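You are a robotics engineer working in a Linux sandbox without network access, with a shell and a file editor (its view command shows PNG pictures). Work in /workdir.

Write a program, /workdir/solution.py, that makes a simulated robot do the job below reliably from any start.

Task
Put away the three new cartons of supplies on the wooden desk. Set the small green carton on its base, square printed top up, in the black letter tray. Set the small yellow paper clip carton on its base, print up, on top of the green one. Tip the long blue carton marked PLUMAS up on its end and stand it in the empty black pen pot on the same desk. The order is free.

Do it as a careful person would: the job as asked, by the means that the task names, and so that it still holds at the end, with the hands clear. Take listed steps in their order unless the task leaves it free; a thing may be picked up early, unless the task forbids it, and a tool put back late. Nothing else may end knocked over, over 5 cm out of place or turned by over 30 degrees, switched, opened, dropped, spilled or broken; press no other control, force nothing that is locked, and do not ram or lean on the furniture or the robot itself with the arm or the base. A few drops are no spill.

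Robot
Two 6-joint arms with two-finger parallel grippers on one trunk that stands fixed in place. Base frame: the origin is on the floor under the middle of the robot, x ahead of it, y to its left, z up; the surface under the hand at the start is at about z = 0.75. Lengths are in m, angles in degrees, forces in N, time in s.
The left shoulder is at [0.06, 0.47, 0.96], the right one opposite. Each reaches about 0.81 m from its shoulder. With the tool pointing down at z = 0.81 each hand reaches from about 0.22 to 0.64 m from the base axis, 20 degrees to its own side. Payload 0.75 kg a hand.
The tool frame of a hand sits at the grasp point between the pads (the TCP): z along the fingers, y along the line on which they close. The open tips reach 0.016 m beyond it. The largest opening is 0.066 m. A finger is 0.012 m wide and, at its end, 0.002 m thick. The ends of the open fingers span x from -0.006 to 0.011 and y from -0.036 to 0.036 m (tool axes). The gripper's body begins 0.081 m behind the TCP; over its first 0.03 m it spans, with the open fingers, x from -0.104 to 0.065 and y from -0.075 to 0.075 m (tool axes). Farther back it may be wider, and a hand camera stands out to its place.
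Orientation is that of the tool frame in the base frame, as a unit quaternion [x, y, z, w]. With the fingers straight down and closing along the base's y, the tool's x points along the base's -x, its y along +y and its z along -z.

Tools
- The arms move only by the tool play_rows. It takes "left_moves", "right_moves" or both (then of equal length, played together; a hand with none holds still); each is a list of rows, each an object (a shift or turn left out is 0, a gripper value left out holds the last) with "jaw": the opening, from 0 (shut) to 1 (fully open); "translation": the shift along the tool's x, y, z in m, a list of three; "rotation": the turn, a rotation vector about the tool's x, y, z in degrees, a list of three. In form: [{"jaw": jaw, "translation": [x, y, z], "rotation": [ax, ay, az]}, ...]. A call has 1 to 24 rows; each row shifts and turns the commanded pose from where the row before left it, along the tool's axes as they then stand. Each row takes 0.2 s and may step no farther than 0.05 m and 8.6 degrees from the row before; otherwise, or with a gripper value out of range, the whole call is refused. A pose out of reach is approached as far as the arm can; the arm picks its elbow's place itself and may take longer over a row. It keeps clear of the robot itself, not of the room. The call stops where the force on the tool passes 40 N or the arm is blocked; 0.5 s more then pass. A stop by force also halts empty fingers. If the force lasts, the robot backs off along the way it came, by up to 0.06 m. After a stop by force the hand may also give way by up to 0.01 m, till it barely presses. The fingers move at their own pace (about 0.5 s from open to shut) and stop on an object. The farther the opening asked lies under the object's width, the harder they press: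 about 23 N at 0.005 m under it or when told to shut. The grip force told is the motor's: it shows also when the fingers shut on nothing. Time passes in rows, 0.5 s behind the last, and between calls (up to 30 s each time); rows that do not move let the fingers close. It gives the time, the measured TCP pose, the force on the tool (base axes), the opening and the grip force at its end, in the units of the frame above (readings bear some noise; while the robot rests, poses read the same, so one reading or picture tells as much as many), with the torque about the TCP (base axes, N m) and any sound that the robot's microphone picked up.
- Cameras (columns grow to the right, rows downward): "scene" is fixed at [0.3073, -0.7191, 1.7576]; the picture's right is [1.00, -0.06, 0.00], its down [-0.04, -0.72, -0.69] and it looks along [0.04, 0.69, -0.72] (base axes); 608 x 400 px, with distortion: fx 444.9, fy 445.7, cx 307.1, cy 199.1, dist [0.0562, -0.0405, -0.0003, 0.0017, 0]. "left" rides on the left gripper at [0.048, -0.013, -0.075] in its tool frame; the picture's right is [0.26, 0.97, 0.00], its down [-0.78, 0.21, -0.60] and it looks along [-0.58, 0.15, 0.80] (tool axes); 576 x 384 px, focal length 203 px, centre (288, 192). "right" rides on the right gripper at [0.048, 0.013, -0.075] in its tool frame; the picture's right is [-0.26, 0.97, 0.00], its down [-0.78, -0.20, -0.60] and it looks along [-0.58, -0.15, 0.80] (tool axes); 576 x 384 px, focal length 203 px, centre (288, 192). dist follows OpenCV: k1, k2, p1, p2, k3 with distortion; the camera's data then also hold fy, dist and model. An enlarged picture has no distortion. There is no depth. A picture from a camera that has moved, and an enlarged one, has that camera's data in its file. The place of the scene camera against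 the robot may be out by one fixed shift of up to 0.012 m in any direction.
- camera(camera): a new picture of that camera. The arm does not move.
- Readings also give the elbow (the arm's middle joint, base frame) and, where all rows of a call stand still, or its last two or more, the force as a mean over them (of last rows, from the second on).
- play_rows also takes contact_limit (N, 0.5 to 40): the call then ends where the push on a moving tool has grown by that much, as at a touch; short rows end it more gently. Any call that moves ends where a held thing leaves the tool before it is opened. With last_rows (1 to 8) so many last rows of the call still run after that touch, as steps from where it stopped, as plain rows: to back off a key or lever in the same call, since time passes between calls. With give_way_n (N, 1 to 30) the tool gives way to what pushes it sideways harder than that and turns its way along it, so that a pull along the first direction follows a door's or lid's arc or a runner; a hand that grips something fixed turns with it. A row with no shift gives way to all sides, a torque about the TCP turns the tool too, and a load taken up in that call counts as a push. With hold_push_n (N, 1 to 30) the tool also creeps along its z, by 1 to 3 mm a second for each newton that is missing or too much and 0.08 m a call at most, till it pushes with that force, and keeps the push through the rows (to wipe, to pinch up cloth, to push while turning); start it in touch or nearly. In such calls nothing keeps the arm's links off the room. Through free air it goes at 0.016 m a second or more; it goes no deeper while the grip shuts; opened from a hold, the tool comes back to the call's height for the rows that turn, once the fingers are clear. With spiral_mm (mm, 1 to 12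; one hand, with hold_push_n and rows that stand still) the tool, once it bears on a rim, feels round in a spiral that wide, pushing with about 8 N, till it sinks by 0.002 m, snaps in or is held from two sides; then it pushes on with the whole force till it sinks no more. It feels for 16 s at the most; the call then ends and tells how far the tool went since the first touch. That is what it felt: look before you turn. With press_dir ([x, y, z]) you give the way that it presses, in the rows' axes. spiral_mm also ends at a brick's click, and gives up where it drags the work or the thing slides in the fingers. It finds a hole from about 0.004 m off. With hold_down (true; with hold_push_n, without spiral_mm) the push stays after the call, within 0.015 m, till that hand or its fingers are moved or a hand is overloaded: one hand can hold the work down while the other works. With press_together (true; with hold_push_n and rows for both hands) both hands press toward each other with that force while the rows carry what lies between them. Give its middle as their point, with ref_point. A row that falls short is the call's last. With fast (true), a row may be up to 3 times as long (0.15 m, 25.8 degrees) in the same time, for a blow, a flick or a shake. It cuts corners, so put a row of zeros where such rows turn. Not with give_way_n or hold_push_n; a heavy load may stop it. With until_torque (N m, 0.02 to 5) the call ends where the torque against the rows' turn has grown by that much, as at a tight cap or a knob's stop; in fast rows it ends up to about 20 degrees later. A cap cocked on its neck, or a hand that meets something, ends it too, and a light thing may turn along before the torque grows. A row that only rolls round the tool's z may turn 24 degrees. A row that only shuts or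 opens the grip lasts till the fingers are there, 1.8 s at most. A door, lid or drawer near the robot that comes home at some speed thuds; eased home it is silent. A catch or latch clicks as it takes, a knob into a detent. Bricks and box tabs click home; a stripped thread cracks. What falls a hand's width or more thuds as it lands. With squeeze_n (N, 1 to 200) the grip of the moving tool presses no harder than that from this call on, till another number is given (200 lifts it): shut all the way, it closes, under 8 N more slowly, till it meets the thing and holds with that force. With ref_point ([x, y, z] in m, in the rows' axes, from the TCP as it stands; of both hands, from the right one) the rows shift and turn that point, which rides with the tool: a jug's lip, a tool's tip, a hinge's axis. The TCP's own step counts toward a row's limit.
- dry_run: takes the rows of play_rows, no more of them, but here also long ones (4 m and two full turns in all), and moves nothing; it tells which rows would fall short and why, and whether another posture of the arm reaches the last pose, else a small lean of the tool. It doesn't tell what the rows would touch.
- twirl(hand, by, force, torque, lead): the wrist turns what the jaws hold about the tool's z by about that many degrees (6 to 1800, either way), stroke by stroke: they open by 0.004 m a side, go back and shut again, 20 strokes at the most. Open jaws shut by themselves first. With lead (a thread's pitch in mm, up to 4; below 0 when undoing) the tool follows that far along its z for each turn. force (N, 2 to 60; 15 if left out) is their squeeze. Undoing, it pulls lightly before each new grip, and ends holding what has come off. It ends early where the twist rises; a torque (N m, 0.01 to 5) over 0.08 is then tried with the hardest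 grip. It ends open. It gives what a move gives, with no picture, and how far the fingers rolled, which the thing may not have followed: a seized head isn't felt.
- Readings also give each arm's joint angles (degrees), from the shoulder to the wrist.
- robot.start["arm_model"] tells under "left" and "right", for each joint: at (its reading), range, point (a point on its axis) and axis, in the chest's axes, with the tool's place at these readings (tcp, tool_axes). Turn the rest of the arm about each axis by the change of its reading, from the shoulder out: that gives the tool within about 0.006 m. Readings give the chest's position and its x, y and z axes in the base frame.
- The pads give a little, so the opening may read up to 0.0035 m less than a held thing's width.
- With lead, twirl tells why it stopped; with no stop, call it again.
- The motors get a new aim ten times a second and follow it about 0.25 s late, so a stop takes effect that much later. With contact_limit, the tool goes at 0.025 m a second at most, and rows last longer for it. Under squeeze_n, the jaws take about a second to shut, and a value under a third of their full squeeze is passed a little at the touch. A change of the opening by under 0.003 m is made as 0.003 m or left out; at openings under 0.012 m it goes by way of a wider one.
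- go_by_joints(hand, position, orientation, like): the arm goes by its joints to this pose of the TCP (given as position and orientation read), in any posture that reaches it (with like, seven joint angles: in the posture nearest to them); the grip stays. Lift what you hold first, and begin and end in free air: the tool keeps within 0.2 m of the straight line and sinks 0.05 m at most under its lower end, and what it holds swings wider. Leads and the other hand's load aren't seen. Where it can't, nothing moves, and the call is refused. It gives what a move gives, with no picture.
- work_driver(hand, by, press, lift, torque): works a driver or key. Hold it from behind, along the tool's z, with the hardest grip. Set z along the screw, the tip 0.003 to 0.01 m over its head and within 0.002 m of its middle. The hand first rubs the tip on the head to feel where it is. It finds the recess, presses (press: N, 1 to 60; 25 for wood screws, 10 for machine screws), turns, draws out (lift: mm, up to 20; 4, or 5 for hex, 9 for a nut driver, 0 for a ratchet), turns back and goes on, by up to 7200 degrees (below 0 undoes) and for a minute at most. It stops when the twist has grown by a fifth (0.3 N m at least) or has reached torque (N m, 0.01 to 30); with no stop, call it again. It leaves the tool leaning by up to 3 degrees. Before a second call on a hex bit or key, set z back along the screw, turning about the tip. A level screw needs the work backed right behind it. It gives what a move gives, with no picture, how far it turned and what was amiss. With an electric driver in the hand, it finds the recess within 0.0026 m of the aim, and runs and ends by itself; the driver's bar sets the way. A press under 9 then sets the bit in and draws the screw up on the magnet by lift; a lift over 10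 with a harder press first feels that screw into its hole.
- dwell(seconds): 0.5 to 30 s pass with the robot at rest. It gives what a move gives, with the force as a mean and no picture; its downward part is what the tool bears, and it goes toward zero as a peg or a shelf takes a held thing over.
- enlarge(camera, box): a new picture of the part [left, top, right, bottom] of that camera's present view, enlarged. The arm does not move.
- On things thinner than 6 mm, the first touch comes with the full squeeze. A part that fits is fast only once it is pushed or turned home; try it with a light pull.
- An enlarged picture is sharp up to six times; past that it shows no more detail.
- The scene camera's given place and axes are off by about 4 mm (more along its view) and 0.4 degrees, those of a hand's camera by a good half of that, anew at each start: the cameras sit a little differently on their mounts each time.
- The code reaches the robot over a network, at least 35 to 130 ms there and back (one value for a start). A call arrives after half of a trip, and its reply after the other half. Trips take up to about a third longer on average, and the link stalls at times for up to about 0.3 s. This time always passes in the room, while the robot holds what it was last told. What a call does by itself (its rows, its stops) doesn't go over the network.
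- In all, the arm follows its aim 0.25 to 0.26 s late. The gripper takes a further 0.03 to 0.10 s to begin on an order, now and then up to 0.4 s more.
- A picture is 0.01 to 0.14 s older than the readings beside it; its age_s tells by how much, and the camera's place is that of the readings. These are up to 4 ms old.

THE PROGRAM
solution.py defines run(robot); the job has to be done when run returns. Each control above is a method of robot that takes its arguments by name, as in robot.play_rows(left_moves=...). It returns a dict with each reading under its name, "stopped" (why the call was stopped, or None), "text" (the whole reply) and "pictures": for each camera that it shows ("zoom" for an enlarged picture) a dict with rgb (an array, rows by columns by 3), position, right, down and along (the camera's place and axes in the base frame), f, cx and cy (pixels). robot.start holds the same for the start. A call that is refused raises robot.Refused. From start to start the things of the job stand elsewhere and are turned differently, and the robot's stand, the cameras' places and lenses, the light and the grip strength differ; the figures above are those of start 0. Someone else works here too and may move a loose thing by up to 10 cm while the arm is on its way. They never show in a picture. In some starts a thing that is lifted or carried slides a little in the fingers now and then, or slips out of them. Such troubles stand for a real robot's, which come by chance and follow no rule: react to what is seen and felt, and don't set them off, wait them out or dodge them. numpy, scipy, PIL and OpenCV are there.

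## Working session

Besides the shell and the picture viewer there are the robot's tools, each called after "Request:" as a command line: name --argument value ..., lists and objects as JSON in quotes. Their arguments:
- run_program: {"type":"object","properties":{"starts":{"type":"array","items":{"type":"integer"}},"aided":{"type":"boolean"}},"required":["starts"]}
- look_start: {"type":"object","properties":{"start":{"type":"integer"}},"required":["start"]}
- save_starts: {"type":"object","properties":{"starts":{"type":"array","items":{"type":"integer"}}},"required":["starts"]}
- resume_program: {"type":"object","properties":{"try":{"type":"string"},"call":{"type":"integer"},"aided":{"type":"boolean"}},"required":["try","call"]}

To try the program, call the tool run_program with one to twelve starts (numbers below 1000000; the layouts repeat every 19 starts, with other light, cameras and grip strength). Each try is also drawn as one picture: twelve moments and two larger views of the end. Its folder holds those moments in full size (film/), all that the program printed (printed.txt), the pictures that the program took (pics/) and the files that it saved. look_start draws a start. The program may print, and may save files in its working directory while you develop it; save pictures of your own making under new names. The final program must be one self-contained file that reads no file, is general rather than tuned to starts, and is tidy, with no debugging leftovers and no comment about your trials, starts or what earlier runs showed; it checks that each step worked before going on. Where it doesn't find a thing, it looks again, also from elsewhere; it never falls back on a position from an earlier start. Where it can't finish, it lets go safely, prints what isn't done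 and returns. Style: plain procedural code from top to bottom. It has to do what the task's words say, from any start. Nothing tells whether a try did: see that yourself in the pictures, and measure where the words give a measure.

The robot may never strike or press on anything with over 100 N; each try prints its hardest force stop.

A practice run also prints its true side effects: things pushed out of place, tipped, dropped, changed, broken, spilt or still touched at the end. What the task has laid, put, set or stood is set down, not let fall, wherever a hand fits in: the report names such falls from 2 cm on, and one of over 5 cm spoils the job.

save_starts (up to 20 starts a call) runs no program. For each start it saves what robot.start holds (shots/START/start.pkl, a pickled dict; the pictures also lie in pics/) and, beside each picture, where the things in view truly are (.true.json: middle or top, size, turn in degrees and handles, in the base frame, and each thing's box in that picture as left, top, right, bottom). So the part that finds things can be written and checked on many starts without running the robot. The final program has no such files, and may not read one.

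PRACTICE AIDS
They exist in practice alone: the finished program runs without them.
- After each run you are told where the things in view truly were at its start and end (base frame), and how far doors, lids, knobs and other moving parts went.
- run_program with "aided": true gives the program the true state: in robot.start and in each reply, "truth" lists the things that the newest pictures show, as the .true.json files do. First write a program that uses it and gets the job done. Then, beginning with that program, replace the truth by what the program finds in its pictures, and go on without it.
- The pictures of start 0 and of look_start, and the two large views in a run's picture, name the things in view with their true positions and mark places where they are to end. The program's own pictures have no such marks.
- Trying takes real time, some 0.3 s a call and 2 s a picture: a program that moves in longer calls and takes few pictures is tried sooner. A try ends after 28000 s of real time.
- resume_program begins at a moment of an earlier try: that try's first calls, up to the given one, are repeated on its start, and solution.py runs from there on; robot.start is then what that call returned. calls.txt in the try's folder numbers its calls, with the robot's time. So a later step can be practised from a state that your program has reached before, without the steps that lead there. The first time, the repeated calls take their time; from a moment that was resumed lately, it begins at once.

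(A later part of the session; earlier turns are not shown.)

Request:
run_program --starts '[0,7,12,16]' --aided true

```text
start 0: the program ran to its end; ended at 765 s after 454 calls; force stops 3, the hardest at 43 N; side effects: none; picture: runs/014_start0/film.png
truly, at the start (base frame, m): eyelet box middle [0.231, -0.086, 0.77], turned 67.0 degrees; letter tray middle [0.649, -0.272, 0.782], turned -13.0 degrees; paper clip box middle [0.356, -0.248, 0.763], turned -1.0 degrees; pen box middle [0.379, 0.376, 0.762], turned 9.0 degrees; pen pot middle [0.652, 0.409, 0.799], turned 12.0 degrees; notepad middle [0.34, 0.132, 0.754], turned -13.0 degrees; desk phone zero key middle [0.55, 0.094, 0.788], slid to -0.0 (shut 0.0, open 0.002); desk phone nine key middle [0.565, 0.07, 0.794], slid to -0.0 (shut 0.0, open 0.002); handset middle [0.607, 0.182, 0.816], turned -103.0 degrees; desk phone middle [0.599, 0.119, 0.793], turned -103.0 degrees; computer mouse middle [0.338, 0.483, 0.769], turned -101.0 degrees
truly, at the end (base frame, m): eyelet box middle [0.658, -0.267, 0.774], turned 60.0 degrees; letter tray middle [0.652, -0.269, 0.783], turned -13.0 degrees; paper clip box middle [0.659, -0.271, 0.807], turned -134.0 degrees; pen box middle [0.653, 0.408, 0.831], turned -150.0 degrees; pen pot middle [0.652, 0.409, 0.799], turned 12.0 degrees; computer mouse middle [0.338, 0.483, 0.769], turned -101.0 degrees
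truly, parts that move: desk phone zero key slides from 0 (shut) to 2 (open) mm: -0 at the start, -0 to -0 on the way, -0 at the end; desk phone nine key slides from 0 (shut) to 2 (open) mm: -0 at the start, -0 to -0 on the way, -0 at the end; print computer print key slides from 0 (shut) to 3 (open) mm: -0 at the start, -0 to -0 on the way, -0 at the end
Trouble: the right arm was stopped: stopped in row 12 (right hand): the force on the tool passed its limit at 40 N (the readings are from after the stop); the commanded pose is now the measured one.
Trouble: the right arm was stopped: stopped in row 2 (right hand): the force on the tool passed its limit at 43 N (the readings are from after the stop); the commanded pose is now the measured one.
setup green 0 [-1.   -0.01  0.01]
setup green 1 [ 0.01 -0.   -1.  ]
Trouble: the right arm was stopped: stopped in row 7 (right hand): the held thing left the tool; the commanded pose is now the measured one.
setup yellow 0 [-0. -0.  1.]
setup blue 0 [-1.    0.01 -0.01]
Trouble: the blue carton is not where it was.
setup blue 1 [-1. -0.  0.]
setup done
Trouble: the right arm was stopped: stopped in row 9 (right hand): the held thing left the tool; the commanded pose is now the measured one.
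Trouble: the right arm was stopped: stopped in row 14 (right hand): the force on the tool passed its limit at 40 N (the readings are from after the stop); the commanded pose is now the measured one.
Trouble: the fingers do not get round the blue carton.
Trouble: the fingers do not get round the blue carton.

start 7: the program ran to its end; ended at 440 s after 297 calls; force stops 1, the hardest at 40 N; side effects: none; picture: runs/014_start7/film.png
truly, at the start (base frame, m): eyelet box middle [0.337, -0.124, 0.77], turned -157.0 degrees; letter tray middle [0.656, -0.307, 0.782], turned -121.0 degrees; paper clip box middle [0.36, -0.215, 0.763], turned 72.0 degrees; pen box middle [0.39, 0.39, 0.762], turned 159.0 degrees; pen pot middle [0.769, 0.37, 0.799], turned 9.0 degrees; notepad middle [0.35, 0.149, 0.754], turned -6.0 degrees; desk phone zero key middle [0.564, 0.136, 0.788], slid to -0.0 (shut 0.0, open 0.002); desk phone nine key middle [0.581, 0.115, 0.794], slid to -0.0 (shut 0.0, open 0.002); handset middle [0.61, 0.231, 0.816], turned -96.0 degrees
truly, at the end (base frame, m): eyelet box middle [0.667, -0.3, 0.774], turned -32.0 degrees; letter tray middle [0.656, -0.307, 0.783], turned -121.0 degrees; paper clip box middle [0.669, -0.3, 0.807], turned -122.0 degrees; pen box middle [0.767, 0.372, 0.831], turned -129.0 degrees; pen pot middle [0.767, 0.366, 0.799], turned 8.0 degrees; computer mouse middle [0.306, 0.497, 0.769], turned -94.0 degrees
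truly, parts that move: desk phone zero key slides from 0 (shut) to 2 (open) mm: -0 at the start, -0 to -0 on the way, -0 at the end; desk phone nine key slides from 0 (shut) to 2 (open) mm: -0 at the start, -0 to -0 on the way, -0 at the end; print computer print key slides from 0 (shut) to 3 (open) mm: -0 at the start, -0 to -0 on the way, -0 at the end
setup green 0 [-1. -0.  0.]
Trouble: the right arm was stopped: stopped in row 10 (right hand): the held thing left the tool; the commanded pose is now the measured one.
setup yellow 0 [ 0. -0.  1.]
Trouble: the yellow carton cannot be set down there as it is held.
Trouble: the yellow carton cannot be set down there as it is held.
Trouble: the yellow carton cannot be set down there as it is held.
Trouble: the right arm was stopped: stopped in row 4 (right hand): the force on the tool passed its limit at 40 N (the readings are from after the stop); the commanded pose is now the measured one.
setup yellow 1 [-0.  0.  1.]
setup done

start 12: the program ran to its end; ended at 527 s after 350 calls; force stops 2, the hardest at 45 N; side effects: none; picture: runs/014_start12/film.png
truly, at the start (base frame, m): eyelet box middle [0.299, 0.117, 0.77], turned 129.0 degrees; letter tray middle [0.728, 0.275, 0.782], turned 68.0 degrees; paper clip box middle [0.489, 0.023, 0.763], turned 92.0 degrees; pen box middle [0.073, 0.639, 0.762], turned -71.0 degrees; pen pot middle [0.108, 0.793, 0.799], turned -58.0 degrees; handset middle [0.301, 0.588, 0.816], turned -49.0 degrees; desk phone zero key middle [0.338, 0.49, 0.788], slid to -0.0 (shut 0.0, open 0.002); notepad middle [0.182, 0.343, 0.754], turned 41.0 degrees; desk phone nine key middle [0.366, 0.487, 0.794], slid to -0.0 (shut 0.0, open 0.002); desk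 phone middle [0.347, 0.544, 0.793], turned -49.0 degrees
truly, at the end (base frame, m): eyelet box middle [0.692, 0.288, 0.774], turned -55.0 degrees; letter tray middle [0.728, 0.275, 0.783], turned 68.0 degrees; paper clip box middle [0.692, 0.283, 0.807], turned -160.0 degrees; pen box middle [0.111, 0.796, 0.831], turned 162.0 degrees; pen pot middle [0.108, 0.793, 0.799], turned -57.0 degrees; handset middle [0.3, 0.59, 0.816], turned -49.0 degrees; desk phone nine key middle [0.365, 0.489, 0.794], slid to -0.0 (shut 0.0, open 0.002); desk phone zero key middle [0.337, 0.492, 0.788], slid to -0.0 (shut 0.0, open 0.002); desk phone middle [0.347, 0.546, 0.793], turned -50.0 degrees; notepad middle [0.182, 0.343, 0.754], turned 41.0 degrees
truly, parts that move: desk phone zero key slides from 0 (shut) to 2 (open) mm: -0 at the start, -0 to -0 on the way, -0 at the end; desk phone nine key slides from 0 (shut) to 2 (open) mm: -0 at the start, -0 to -0 on the way, -0 at the end; top desk pedestal drawer slides from 0 (shut) to 405 (open) mm: 0 at the start, 0 to 0 on the way, 0 at the end; middle desk pedestal drawer slides from 0 (shut) to 405 (open) mm: 0 at the start, 0 to 0 on the way, 0 at the end
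setup green 0 [-1. -0.  0.]
Trouble: the left arm was stopped: stopped in row 7 (left hand): the arm was blocked (forearm on something outside); the commanded pose is now the measured one.
Trouble: the left arm was stopped: stopped in row 5 (left hand): the force on the tool passed its limit at 40 N (the readings are from after the stop); the commanded pose is now the measured one.
Trouble: the left arm was stopped: stopped in row 4 (left hand): the force on the tool passed its limit at 45 N (the readings are from after the stop); the commanded pose is now the measured one.
setup yellow 0 [-1.    0.   -0.03]
Trouble: the yellow carton cannot be set down there as it is held.
Trouble: the yellow carton cannot be set down there as it is held.
Trouble: the yellow carton cannot be set down there as it is held.
setup yellow 1 [ 0.24 -0.01  0.97]
setup done

start 16: the program ran to its end; ended at 467 s after 292 calls; force stops 0; side effects: none; picture: runs/014_start16/film.png
truly, at the start (base frame, m): eyelet box middle [0.272, -0.145, 0.77], turned -133.0 degrees; letter tray middle [0.64, -0.332, 0.782], turned 101.0 degrees; paper clip box middle [0.374, -0.381, 0.763], turned -30.0 degrees; pen box middle [0.504, 0.423, 0.762], turned -54.0 degrees; pen pot middle [0.763, 0.29, 0.799], turned 133.0 degrees; notepad middle [0.334, 0.094, 0.754], turned -15.0 degrees; desk phone zero key middle [0.543, 0.049, 0.788], slid to -0.0 (shut 0.0, open 0.002); desk phone nine key middle [0.557, 0.025, 0.794], slid to -0.0 (shut 0.0, open 0.002); handset middle [0.603, 0.136, 0.816], turned -105.0 degrees; desk phone middle [0.593, 0.073, 0.793], turned -105.0 degrees
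truly, at the end (base frame, m): eyelet box middle [0.655, -0.333, 0.774], turned 70.0 degrees; letter tray middle [0.649, -0.32, 0.783], turned 92.0 degrees; paper clip box middle [0.658, -0.332, 0.807], turned -20.0 degrees; pen box middle [0.763, 0.292, 0.831], turned -36.0 degrees; pen pot middle [0.763, 0.29, 0.799], turned 133.0 degrees; computer mouse middle [0.343, 0.444, 0.769], turned -103.0 degrees
truly, parts that move: desk phone zero key slides from 0 (shut) to 2 (open) mm: -0 at the start, -0 to -0 on the way, -0 at the end; desk phone nine key slides from 0 (shut) to 2 (open) mm: -0 at the start, -0 to -0 on the way, -0 at the end; print computer print key slides from 0 (shut) to 3 (open) mm: -0 at the start, -0 to -0 on the way, -0 at the end; print computer power switch turns from 0 (shut) to 50 (open) degrees: -0 at the start, -0 to -0 on the way, -0 at the end
setup green 0 [-1. -0.  0.]
Trouble: the fingers do not get round the green carton.
setup green 1 [-1.   -0.   -0.01]
Trouble: the right arm was stopped: stopped in row 10 (right hand): the held thing left the tool; the commanded pose is now the measured one.
setup yellow 0 [-0. -0.  1.]
setup blue 0 [-1.  0. -0.]
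Trouble: the blue carton is not where it was.
setup blue 1 [-1. -0.  0.]
setup done
```

```bash
cd /workdir/dev && for s in 0 7 12 16; do echo == $s; grep -E 'STOP|plan_move|sight_load|travel' ../runs/014_start$s/trace.txt | grep -v TROUBLE | grep -B2 STOP | sed 's/\.0,/,/g;s/\.0\]/]/g;s/, /,/g;s/ [0-9]*s\]/]/;s/sight_//;s/ miss \[[^]]*\]//;s/ err.*//;s/play_rows stopped in//' | cut -c1-80 | grep -v '^--'; done; python3 audit.py '014*' | grep -oE '^0\S+|[0-9]+:(letter tray|pen pot|desk phone) \[[^]]*\]' | paste -sd' '
```

```text
== 0
[54] travel right [68,56,69,-75,110,-142] at [0.4,-0.12,0.9] 
[55] load slid 0.3 lk 0.95 w 58.6 F 13.0 pad [-0.2,0.2,-7] tilt 0.4
[56] STOP  row 12 (right hand): the force on the tool passed its limit at 40 N (
[73] load slid 0.0 lk 0.95 w 58.6 F 13.1 pad [-0.1,3.4,-3.6] tilt 4.8
[75] travel right [-10,25,156,2,-91,91] at [0.43,-0.54,0.9] 
[84] STOP  row 2 (right hand): the force on the tool passed its limit at 43 N (t
[122] travel right [51,5,133,-37,32,-98] at [0.32,-0.25,0.85] 
[131] load slid 1.1 lk 0.97 w 47.4 F 11.2 pad [0.4,-0.3,-1.6] tilt 1.4
[132] STOP  row 7 (right hand): the held thing left the tool; the commanded pose
[243] travel right [-13,4,127,-19,39,-120] at [0.39,-0.59,0.86] 
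[252] load slid 3.5 lk 0.95 w 58.6 F 13.6 pad [7,-1,3.1] tilt 3.2
[253] STOP  row 9 (right hand): the held thing left the tool; the commanded pose
[279] travel right [5,53,100,-37,-87,-164] at [0.61,-0.31,0.91] 
[280] load slid 225.3 lk 0.96 w 58.6 F 11.6 pad [9.4,-0.3,6.2] tilt 18.5
[281] STOP  row 14 (right hand): the force on the tool passed its limit at 40 N 
== 7
[57] travel right [15,12,145,-76,-38,30] at [0.34,-0.27,0.83] 
[66] load slid 1.6 lk 0.94 w 47.3 F 12.2 pad [2,1.4,-0.2] tilt 1.7
[67] STOP  row 10 (right hand): the held thing left the tool; the commanded pose
[101] load slid 0.4 lk 0.94 w 47.5 F 12.1 pad [-1.5,1.5,4.5] tilt 5.0
[103] load slid 1.6 lk 0.94 w 47.5 F 12.6 pad [-1.3,1.5,4] tilt 4.7
[176] STOP  row 4 (right hand): the force on the tool passed its limit at 40 N (
== 12
[87] travel left [35,52,105,-94,114,-23] at [0.47,0.39,0.91] 
[88] load slid 0.4 lk 0.98 w 47.6 F 11.6 pad [-0.9,-0.1,-1.8] tilt 1.4
[89] STOP  row 7 (left hand): the arm was blocked (forearm on something outside)
[93] travel left [35,52,106,-94,114,-23] at [0.47,0.39,0.9] 
[94] load slid 0.2 lk 0.98 w 47.6 F 11.7 pad [-0.9,-0.1,-1.8] tilt 0.3
[95] STOP  row 5 (left hand): the force on the tool passed its limit at 40 N (th
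[97] load slid 0.1 lk 0.98 w 47.3 F 12.1 pad [-0.8,-0.1,-1.8] tilt 0.1
[100] travel left [35,52,106,-94,114,-23] at [0.47,0.39,0.9] 
[101] STOP  row 4 (left hand): the force on the tool passed its limit at 45 N (t
== 16
[88] travel right [43,-3,150,-57,37,-60] at [0.3,-0.38,0.84] 
[97] load slid 2.7 lk 0.97 w 47.3 F 12.2 pad [-2.4,-0.2,-2.8] tilt 2.7
[98] STOP  row 10 (right hand): the held thing left the tool; the commanded pose
014_start0 279:letter tray [3,2,0] 014_start12 014_start16 67:letter tray [-6,10,1] 69:letter tray [-1,7,1] 71:letter tray [0,3,2] 73:letter tray [1,-1,-5] 75:letter tray [2,-1,0] 77:letter tray [4,-2,0] 79:letter tray [2,-1,0] 81:letter tray [3,-1,0] 84:letter tray [2,-3,1] 014_start7 282:pen pot [-4,-12,0] 284:pen pot [0,3,0] 285:pen pot [2,5,0]
```

```bash
cd /workdir/dev; ls; wc -l p*.py; cat build.py; cat tr.sh g.sh
```

```text
a1.py
a10.py
a11.py
a12.py
a13.py
a14.py
a2.py
a3.py
a4.py
a5.py
a6.py
a7.py
a8.py
a9.py
audit.py
bak1
bak2
boot.pkl
build.py
cand.pkl
clear.py
common.py
e1.py
e2.py
e3.py
e4.py
ed.py
fing.pkl
g.sh
kin.py
off.py
p0_head.py
p1_geo.py
p2_pic.py
p3_find.py
p4_room.py
p5_move.py
p6_look.py
p7_plan.py
p8_job.py
pics.py
prints.pkl
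prints_old.pkl
probe2.py
probe3.py
probe4.py
probe5.py
probe6.py
rect.pkl
rect0.pkl
rows.pkl
sol.py
t1.py
t10.py
t11.py
t12.py
t13.py
t14.py
t15.py
t16.py
t17.py
t18.py
t19.py
t2.py
t20.py
t21.py
t3.py
t4.py
t5.py
t6.py
t7.py
t8.py
t9.py
tr.sh
vis0.py
wrap.py
   87 p0_head.py
  112 p1_geo.py
  187 p2_pic.py
  332 p3_find.py
  130 p4_room.py
  166 p5_move.py
  182 p6_look.py
  133 p7_plan.py
  232 p8_job.py
    9 pics.py
   38 probe2.py
   21 probe3.py
   17 probe4.py
   30 probe5.py
   16 probe6.py
 1692 total
import pickle,sys,numpy as np,cv2,glob
TEX=pickle.load(open('/workdir/dev/prints.pkl','rb'))
SZ={'green':(60,60,40),'yellow':(70,48,26),'blue':(155,55,24)}; RAMP='.,:-=+*%#@'
def art(t,w,h):
    a=cv2.resize(t,(round(w/2),round(h/2)),interpolation=cv2.INTER_AREA); return [''.join(RAMP[v] for v in r) for r in np.clip(np.round(a*9),0,9).astype(int)]
out='# How light the prints are in red light, in cells of about 2 mm: the top, a long side and a short side.\nSHADES = "%s"\nPRINT_ART = {\n'%RAMP
for n,(l,w,h) in SZ.items():
    parts=[art(TEX[n][0],l,w),art(TEX[n][1],l,h),art(TEX[n][2],w,h)]
    out+='    "%s": """\n'%n+'\n\n'.join('\n'.join('        '+r for r in p) for p in parts)+'""",\n'
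out+='''}
# A carton's base is plain, so its outline within a margin stands in for a print.
BASE_MARGIN = 0.006
PRINTS = {name: [np.array([[SHADES.index(mark) / 9 for mark in row] for row in face.split()])
                 for face in art.split("\\n\\n")] for name, art in PRINT_ART.items()}
PRINTS = {name: faces + [np.pad(np.ones_like(faces[TOP]), 3)] for name, faces in PRINTS.items()}'''
src=''.join(open(f).read() for f in sorted(glob.glob('/workdir/dev/p[0-9]_*.py'))).replace('#PRINTS#',out).rstrip()+'\n'
open('/workdir/dev/sol.py','w').write(src)
if len(sys.argv)>1:
    if sys.argv[1]!='final': src+=''.join(open('/workdir/dev/'+f).read() for f in sys.argv[1:])
    open('/workdir/solution.py','w').write(src)
#!/bin/bash
# brief trace of runs
for d in /workdir/runs/$1; do echo "== $d"; python3 - $d <<'PY'
import sys,re
for l in open(sys.argv[1]+'/trace.txt'):
    l=l.rstrip(); k=False
    if re.search('TROUBLE|STOP|REFUSED|plan_move|search_outline|fit_outline|sight_destination|Error|File',l): k=True
    if 'put_away TROUBLE' in l: k=False
    m=re.search(r'sight_carton.* moved (\S+) lk (\S+)',l)
    if m and (float(m[1])>(45 if 'off' in l else 6) or float(m[2])<.88): k=True
    m=re.search(r'slid (\S+) lk (\S+)',l)
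    if m and (float(m[1])>5 or float(m[2])<.88): k=True
    m=re.search(r'travel.* miss (\[.*?\])',l)
    if m and max(map(abs,eval(m[1])))>1.3: k=True
    m=re.search(r'glide miss\(tool\) (\[.*?\])',l)
    if m and max(map(abs,eval(m[1])))>6.5: k=True
    if re.search(r'spot \w+ \w+ - ',l): k=True
    if k: print(l[:140].replace('.0,',',').replace('.0]',']').replace(', ',','))
PY
done
#!/bin/bash
# g.sh RUN from to [pattern]
awk -v a=$2 -v b=$3 '{i=substr($1,2)+0} i>=a&&i<=b' /workdir/runs/$1/trace.txt | grep -E "${4:-.}" | grep -v map_room | sed 's/\.0,/,/g;s/\.0\]/]/g;s/, /,/g;s/ [0-9]*s\]/]/;s/sight_//;s/miss(tool) //;s/ miss \[[^]]*\]//;s/ off \[.*//' | cut -c1-125
```

```bash
cd /workdir/dev; cat p0_head.py p1*.py p2*.py
```

```text
"""Put away three cartons: green into the letter tray, yellow onto green, blue upright into the pen pot.

Poses are 4 x 4 matrices in the base frame, lengths are in metres and angles in radians.
A carton's frame sits in its middle, with x along the lettering and z out of its printed top.
"""
import itertools

import cv2
import numpy as np
from scipy import ndimage
from scipy.optimize import least_squares
from scipy.spatial import KDTree
from scipy.spatial.transform import Rotation

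# The things of the job.
DESK = 0.75
FLOOR = DESK + 0.004
SIZE = {"green": np.array([0.06, 0.06, 0.04]),
        "yellow": np.array([0.07, 0.048, 0.026]),
        "blue": np.array([0.155, 0.055, 0.024])}
TRAY = np.array([0.255, 0.345, 0.065])
PANEL, PANEL_MIDDLE = np.array([0.03, 0.45, 0.27]), np.array([0, 0, 0.227])  # the monitor, which is in the way
POT_RADIUS, POT_HEIGHT = 0.04, 0.098
CIRCLE = np.array([(np.cos(angle), np.sin(angle), 0) for angle in np.radians(np.arange(0, 360, 7.5))])
RIM = CIRCLE * 0.0395 + [0, 0, 0.095]  # the middle line of the pot's solid rim
DESTINATION = {"green": "tray", "yellow": "green", "blue": "pot"}
COLOUR = {"green": (95, 175, 0.22), "yellow": (46, 66, 0.52), "blue": (195, 230, 0.33)}  # hues, least saturation
TINT = {"green": (-1, 1, 0), "yellow": (0, 1, -1), "blue": (-1, 0, 1)}  # mixes of red, green and blue that show it

# Each face of a carton: its normal, its print's right and down, and which of the prints it bears.
TOP, LONG_SIDE, SHORT_SIDE, BASE = range(4)
FACES = [(np.array(normal), np.array(right), np.array(down), kind) for normal, right, down, kind in [
    ((0, 0, 1), (1, 0, 0), (0, -1, 0), TOP),
    ((0, -1, 0), (1, 0, 0), (0, 0, -1), LONG_SIDE), ((0, 1, 0), (-1, 0, 0), (0, 0, -1), LONG_SIDE),
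    ((1, 0, 0), (0, 1, 0), (0, 0, -1), SHORT_SIDE), ((-1, 0, 0), (0, -1, 0), (0, 0, -1), SHORT_SIDE),
    ((0, 0, -1), (1, 0, 0), (0, 1, 0), BASE)]]
CORNERS = np.array(list(itertools.product((-0.5, 0.5), repeat=3)))
OUTLINE = np.vstack([CORNERS, CORNERS * [0.33, 1, 1]])

#PRINTS#

# The robot.
SIDE = {"left": 1, "right": -1}
SHOULDER = {hand: np.array([0.06, 0.47 * side, 0.96]) for hand, side in SIDE.items()}
UPPER_ARM, FOREARM, HAND, ELBOW_BEND = 0.3059, 0.3, 0.2, np.radians(11.31)
LOWEST = np.radians([-175, -75, 2, -175, -105, -175])
HIGHEST = np.radians([175, 70, 178, 175, 126, 175])
PLATE_MIDDLE, PLATE_SIZE = np.array([-0.04, 0.0, 0.813]), np.array([0.44, 1.22, 0.04])
OPENING = 0.066
PAD = np.array([0.004, 0.0, 0.011])  # midway between the spots where the fingertips bear
SQUEEZE = {"green": 13, "yellow": 13, "blue": 19}

# The outline of the right hand's open fingertips as its camera sees it; the left one is its mirror image.
TIP_OUTLINES = np.array([
    [(0.0166, -0.033, -0.008), (0.0091, -0.033, 0.0167), (-0.0011, -0.033, 0.0166), (-0.0089, -0.033, -0.02)],
    [(-0.0041, 0.033, -0.02), (-0.0011, 0.033, 0.0166), (0.0091, 0.033, 0.0167), (0.0181, 0.033, -0.008)]])
# Corners that enclose one finger, with y counted outward from its tip.
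FINGER = np.array([(x, y, z) for xs, ys, z in [((-0.003, 0.011), (-0.001, 0.002), 0.018),
                                               ((-0.026, 0.029), (0.007, 0.027), -0.046),
                                               ((-0.022, 0.02), (0.008, 0.026), -0.072)] for x in xs for y in ys])
# Balls that enclose the open right gripper: x, y, z, radius, and how much closer than the rest each may come.
HAND_BALLS = np.array(
    [(x, y * side, z, radius, leeway) for side in (1, -1) for x, y, z, radius, leeway in [
        (0.004, 0.035, 0.011, 0.005, 0.018), (0.003, 0.038, -0.003, 0.008, 0.012), (0.002, 0.043, -0.02, 0.013, 0.008),
        (0.012, 0.05, -0.045, 0.015, 0.004), (-0.014, 0.05, -0.045, 0.015, 0.004), (0, 0.05, -0.066, 0.018, 0),
        (-0.002, 0.058, -0.087, 0.023, 0), (-0.002, 0.025, -0.087, 0.023, 0), (-0.093, 0.008, -0.115, 0.025, 0)]]
    + [(0.051, 0.013, -0.084, 0.016, 0), (-0.06, 0, -0.122, 0.024, 0), (-0.013, 0, -0.112, 0.032, 0),
       (-0.005, 0, -0.155, 0.036, 0), (0, 0, -0.2, 0.042, 0)])
# Seven more balls each enclose the forearm and the upper arm.
BALL_RADII, BALL_LEEWAY = np.r_[HAND_BALLS[:, 3], [0.035] * 14], np.r_[HAND_BALLS[:, 4], [0] * 14]

# The grid on which the desk and the other things on it are mapped.
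CELL = 0.0125
GRID_START, GRID_SHAPE = np.array([-0.5, -1.1, DESK + 0.025]), (130, 184, 14)

# Where the hands look from: degrees toward their own side, and tilt. At the first one they rest.
LOOKOUTS = [(-5, 22), (-45, 10), (40, 10), (100, 10), (70, -15), (10, -15), (-35, -15), (-75, 5)]
CARRY_HEIGHT = DESK + 0.125
TOO_COSTLY = 120

# What the program has learnt so far; run() fills it.
known = {}


class Trouble(Exception):
    """A step did not work."""


# ---------------------------------------------------------------- poses and kinematics

def shift(offset):
    offset = np.asarray(offset, float)
    pose = np.tile(np.eye(4), offset.shape[:-1] + (1, 1))
    pose[..., :3, 3] = offset
    return pose


def lifted(pose, height):
    return shift([0, 0, height]) @ pose


def turn(axis, angle):
    pose = np.tile(np.eye(4), np.shape(angle) + (1, 1))
    i, j = (axis + 1) % 3, (axis + 2) % 3
    pose[..., i, i] = pose[..., j, j] = np.cos(angle)
    pose[..., j, i] = np.sin(angle)
    pose[..., i, j] = -np.sin(angle)
    return pose


def frame(axes, origin=(0, 0, 0)):
    pose = shift(origin)
    pose[:3, :3] = axes
    return pose


def apply(pose, points):
    return points @ pose[:3, :3].T + pose[:3, 3]


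def rotation_between(first, second):
    """The turn from one pose to another as a rotation vector in base axes."""
    return Rotation.from_matrix(second[:3, :3] @ first[:3, :3].T).as_rotvec()


def apart(first, second):
    """Distance and angle between two poses."""
    return np.linalg.norm(first[:3, 3] - second[:3, 3]), np.linalg.norm(rotation_between(first, second))


def nudged(pose, rotation, offset):
    """The pose turned about its own origin and shifted, both in base axes."""
    return frame(Rotation.from_rotvec(rotation).as_matrix() @ pose[:3, :3], pose[:3, 3] + offset)


def pointing_down(heading, tilt):
    """The tool with its fingers down, then tilted toward a heading."""
    return turn(2, heading) @ turn(1, np.pi - tilt)


def heading_from(hand, point):
    return np.arctan2(point[1] - SHOULDER[hand][1], point[0] - SHOULDER[hand][0])


def arm_frames(hand, joints):
    """Elbow, wrist and tool for one or many postures, in the robot's own frame."""
    q, sign = np.moveaxis(joints, -1, 0), -SIDE[hand]
    elbow = shift(SHOULDER[hand]) @ turn(2, sign * q[0]) @ turn(1, q[1] + ELBOW_BEND) @ shift([0, 0, UPPER_ARM])
    wrist = elbow @ turn(1, q[2] - ELBOW_BEND) @ shift([0, 0, FOREARM])
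    tool = wrist @ turn(2, sign * q[3]) @ turn(1, q[4]) @ turn(2, sign * q[5]) @ shift([0, 0, HAND])
    return elbow, wrist, tool


def postures_for(hand, poses):
    """Both wrist solutions for one or many tool poses; NaN where the pose is out of reach."""
    poses, sign = np.linalg.inv(known["stand"]) @ poses, -SIDE[hand]
    x, y, z = np.moveaxis(poses[..., :3, 3] - HAND * poses[..., :3, 2] - SHOULDER[hand], -1, 0)
    cosine = (x * x + y * y + z * z - UPPER_ARM ** 2 - FOREARM ** 2) / (2 * UPPER_ARM * FOREARM)
    bend, heading = np.arccos(np.where(abs(cosine) < 1, cosine, np.nan)), np.arctan2(y, x)
    lean = np.arctan2(np.hypot(x, y), z) - np.arctan2(FOREARM * np.sin(bend), UPPER_ARM + FOREARM * cosine)
    wrist = turn(1, -lean - bend) @ turn(2, -heading) @ poses
    return np.stack([np.stack([sign * heading, lean - ELBOW_BEND, bend + ELBOW_BEND,
                               sign * np.arctan2(flip * wrist[..., 1, 2], flip * wrist[..., 0, 2]),
                               flip * np.arccos(np.clip(wrist[..., 2, 2], -1, 1)),
                               sign * np.arctan2(flip * wrist[..., 2, 1], -flip * wrist[..., 2, 0])], -1)
                     for flip in (1, -1)], -2)


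def read_joints(hand, reading):
    return np.radians(np.delete(reading[hand + "_joint angles"], 2))


def read_pose(hand, reading):
    return frame(Rotation.from_quat(reading[hand + "_orientation"]).as_matrix(), reading[hand + "_position"])


def true_pose(hand, reading, offsets):
    """Where the tool is if the joints stand that far from their readings."""
    as_read, as_is = arm_frames(hand, read_joints(hand, reading) + np.outer([0, 1], offsets))[2]
    return known["stand"] @ read_pose(hand, reading) @ np.linalg.inv(as_read) @ as_is


def tool_pose(hand):
    return true_pose(hand, known["reading"], known["offsets"][hand])


def posture(hand):
    return read_joints(hand, known["reading"]) + known["offsets"][hand]


def arm_balls(hand, joints):
    """Middles of the balls that enclose the gripper, the forearm and the upper arm, and the tool's pose."""
    elbow, wrist, tool = (known["stand"] @ part for part in arm_frames(hand, joints))
    balls = HAND_BALLS[:, :3] * [1, -SIDE[hand], 1]
    gripper = balls @ np.swapaxes(tool[..., :3, :3], -1, -2) + tool[..., None, :3, 3]
    elbow, wrist, along = elbow[..., None, :3, 3], wrist[..., None, :3, 3], np.linspace(0, 0.84, 7)[:, None]
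    links = [elbow + along * (wrist - elbow), elbow + along * (SHOULDER[hand] - elbow)]
    return np.concatenate([gripper] + links, -2), tool


# ---------------------------------------------------------------- pictures

def eye_of(picture):
    return frame(np.column_stack([picture["right"], picture["down"], picture["along"]]), picture["position"])


def placed(view):
    """The view with its camera where the latest calibration puts it."""
    hand = view["camera"]
    if hand == "scene":
        return dict(view, eye=shift(known["scene_shift"]) @ eye_of(view))
    return dict(view, eye=true_pose(hand, view["reading"], known["offsets"][hand]) @ known["mount"][hand])


def views_of(camera):
    return [placed(view) for view in known["views"] if view["camera"] == camera]


def project(view, points):
    """Pixel column and row of points; points behind the camera land far outside the picture."""
    local = (points - view["eye"][:3, 3]) @ view["eye"][:3, :3]
    x, y = (local[..., i] / np.maximum(local[..., 2], 1e-3) for i in (0, 1))
    if view.get("dist") is not None:
        k1, k2, p1, p2, k3 = view["dist"]
        r = np.minimum(x * x + y * y, 1.5)
        gain = 1 + r * (k1 + r * (k2 + r * k3))
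        x, y = (x * gain + 2 * p1 * x * y + p2 * (r + 2 * x * x), y * gain + 2 * p2 * x * y + p1 * (r + 2 * y * y))
    pixels = np.stack([view["f"] * x + view["cx"], view.get("fy", view["f"]) * y + view["cy"]], -1) - 0.5
    return np.clip(pixels, -2e4, 2e4)


def at_height(view, pixel, height):
    """The point at a given height that a pixel shows."""
    ray = view["eye"][:3, :3] @ [(pixel[0] - view["cx"]) / view["f"], (pixel[1] - view["cy"]) / view["f"], 1]
    return view["eye"][:3, 3] + ray * (height - view["eye"][2, 3]) / min(ray[2], -1e-3)


def pixels_per_metre(view, point):
    return view["f"] / max((point - view["eye"][:3, 3]) @ view["eye"][:3, 2], 0.02)


def sample(image, pixels):
    """The image at a two-dimensional array of pixels, zero outside it."""
    return cv2.remap(image.astype(np.float32, copy=False), pixels.astype(np.float32), None, cv2.INTER_LINEAR)


def blur(image, sigma):
    return cv2.GaussianBlur(image.astype(np.float32), (0, 0), float(np.clip(sigma, 0.4, 25)))


def disc(radius):
    return cv2.getStructuringElement(cv2.MORPH_ELLIPSE, (2 * int(radius) + 1,) * 2)


def paint_out(mask, view, corners):
    cv2.fillConvexPoly(mask, cv2.convexHull(np.round(project(view, corners)).astype(np.int32)), 0)


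def unblocked(view):
    """1 where the picture shows the room, 0 where the robot is in the way."""
    mask, reading = np.ones(view["rgb"].shape[:2], np.uint8), view["reading"]
    for hand in SIDE:
        if hand == view["camera"]:
            tool = view["eye"] @ np.linalg.inv(known["mount"][hand])
            for side in (1, -1):
                paint_out(mask, view, apply(tool, (FINGER + [0, reading[hand + "_width"] / 2, 0]) * [1, side, 1]))
            continue
        middles = arm_balls(hand, read_joints(hand, reading) + known["offsets"][hand])[0]
        for middle, radius in zip(np.vstack([middles, SHOULDER[hand], SHOULDER[hand] - [0, 0, 0.07]]),
                                  np.r_[BALL_RADII + 0.015, 0.08, 0.09]):
            if (middle - view["eye"][:3, 3]) @ view["eye"][:3, 2] > 0.1:
                centre = np.round(project(view, middle)).astype(int).tolist()
                cv2.circle(mask, centre, int(radius * pixels_per_metre(view, middle)), 0, -1)
    return mask


def view_from(camera, picture):
    view = placed(dict(picture, camera=camera, reading=known["reading"]))
    return dict(view, open=unblocked(view))


def take_view(robot, camera):
    return view_from(camera, robot.camera(camera=camera)["pictures"][camera])


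def take_close_up(robot, camera, point, radius):
    """An enlarged picture of what lies within a radius of a point."""
    view = view_from(camera, known["lens"][camera])
    full = np.array(view["rgb"].shape[1::-1])
    half = full / 2 * np.clip(2 * radius * pixels_per_metre(view, point) / full[1], 1 / 6, 0.95)
    middle = np.clip(project(view, point), half, full - half)
    box = np.round(np.r_[middle - half, middle + half]).astype(int).tolist()
    return view_from(camera, robot.enlarge(camera=camera, box=box)["pictures"]["zoom"])


def hide(view, corners):
    """The view without the part that a thing with these corners covers."""
    mask = view["open"].copy()
    paint_out(mask, view, corners)
    return dict(view, open=mask)


def past_load(view):
    for hand, (name, in_tool) in known["held"].items():
        view = hide(view, apply(tool_pose(hand) @ in_tool, CORNERS * (SIZE[name] + 0.003)))
    return view


def past_pot(view):
    if "pot" not in known["poses"] or view["camera"] == "scene":
        return view
    foot = known["poses"]["pot"][:3, 3]
    front = foot + CIRCLE[CIRCLE @ (view["eye"][:3, 3] - foot) > 0] * (POT_RADIUS + 0.002)
    corners = np.vstack([front + [0, 0, height] for height in np.linspace(0, POT_HEIGHT + 0.004, 8)])
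    ahead = (corners - view["eye"][:3, 3]) @ view["eye"][:3, 2] > 0.01
    return hide(view, corners[ahead]) if ahead.any() else view


def hue_saturation_value(view):
    return np.moveaxis(cv2.cvtColor(blur(view["rgb"], 0.6) / 255, cv2.COLOR_RGB2HSV), -1, 0)


def wood_and_dark(view):
    """Masks of the bare desk and of the dark things, which are all that stands tall on or over it."""
    hue, saturation, value = hue_saturation_value(view)
    wood = (hue > 24) & (hue < 48) & (saturation > 0.24) & (saturation < 0.68) & (value > 0.33)
    printed = (hue > 46) & (hue < 235) & (saturation > 0.33) & (value > 0.33)
    return wood, ~(wood | printed | (value > 0.58))


# ---------------------------------------------------------------- calibration

def calibrate_mount(hand, views):
    """Shift the hand's camera so that the fingertips lie where its pictures show them."""
    brightest = blur(np.max([view["rgb"].max(2) for view in views], 0), 0.7)
    outlines, along = TIP_OUTLINES * [1, -SIDE[hand], 1], np.linspace(0.15, 0.9, 12)[:, None, None, None]
    points = (outlines[:, :-1] + along * np.diff(outlines, axis=1)).reshape(12, 6, 3)
    view, moved = dict(views[0], eye=known["mount"][hand]), np.zeros(3)
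    for reach in (16, 8, 4, 3):
        pixels = project(view, points - moved)
        run = pixels[-1] - pixels[0]
        outward = run[:, ::-1] * [-SIDE[hand], SIDE[hand]] / np.linalg.norm(run, axis=1, keepdims=True)
        pixels, outward = pixels.reshape(-1, 2), np.tile(outward, (12, 1))
        steps = np.arange(-reach, reach, 0.25)
        profiles = sample(brightest, pixels[:, None] + steps[:, None] * outward[:, None])
        rises = profiles[:, 4:] - profiles[:, :-4]
        edges, clear = pixels + steps[rises.argmax(1) + 2, None] * outward, rises.max(1) > 12

        def misses(offset):
            across = ((project(view, points.reshape(-1, 3) - offset) - edges) * outward).sum(1)
            return np.r_[across[clear], offset / 0.01]

        moved = least_squares(misses, moved, loss="cauchy", x_scale=0.001).x
    known["mount"][hand] = shift(moved) @ known["mount"][hand]


def resting(name, pose, surface=DESK):
    """The pose set down flat on the face that is lowest."""
    axis = np.argmax(abs(pose[2, :3]))
    level = Rotation.align_vectors([[0, 0, np.sign(pose[2, axis])]], [pose[:3, axis]])[0].as_rotvec()
    return nudged(pose, level, [0, 0, surface + SIZE[name][axis] / 2 - pose[2, 3]])


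def calibrate_joints(hand):
    """Find the joint offsets with which the cartons that this hand has seen lie flat and stay where they are."""
    sightings = known["sightings"][hand]

    def seen_with(offsets):
        return [true_pose(hand, reading, offsets) @ in_tool for _, reading, in_tool in sightings]

    before = seen_with(known["offsets"][hand])
    unmoved = [i for i in range(1, len(before))
               if sightings[i - 1][0] == sightings[i][0] and np.less(apart(*before[i - 1:i + 1]), [0.025, 0.15]).all()]

    def misses(offsets):
        rows, poses = [offsets / np.radians([0.7, 0.7, 0.8, 1.5, 1.5, 3.5])], seen_with(offsets)
        for (name, _, _), pose in zip(sightings, poses):
            flat = resting(name, pose)
            rows += [rotation_between(pose, flat) / 0.01, [(pose[2, 3] - flat[2, 3]) / 0.0015]]
        for i in unmoved:
            rows += [rotation_between(poses[i - 1], poses[i])[2:] / 0.01, (poses[i] - poses[i - 1])[:3, 3] / 0.0015]
        return np.concatenate(rows)

    rough = least_squares(misses, known["offsets"][hand], loss="soft_l1", f_scale=2, x_scale=0.01).x
    known["offsets"][hand] = least_squares(misses, rough, loss="cauchy", f_scale=3, x_scale=0.01).x
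```

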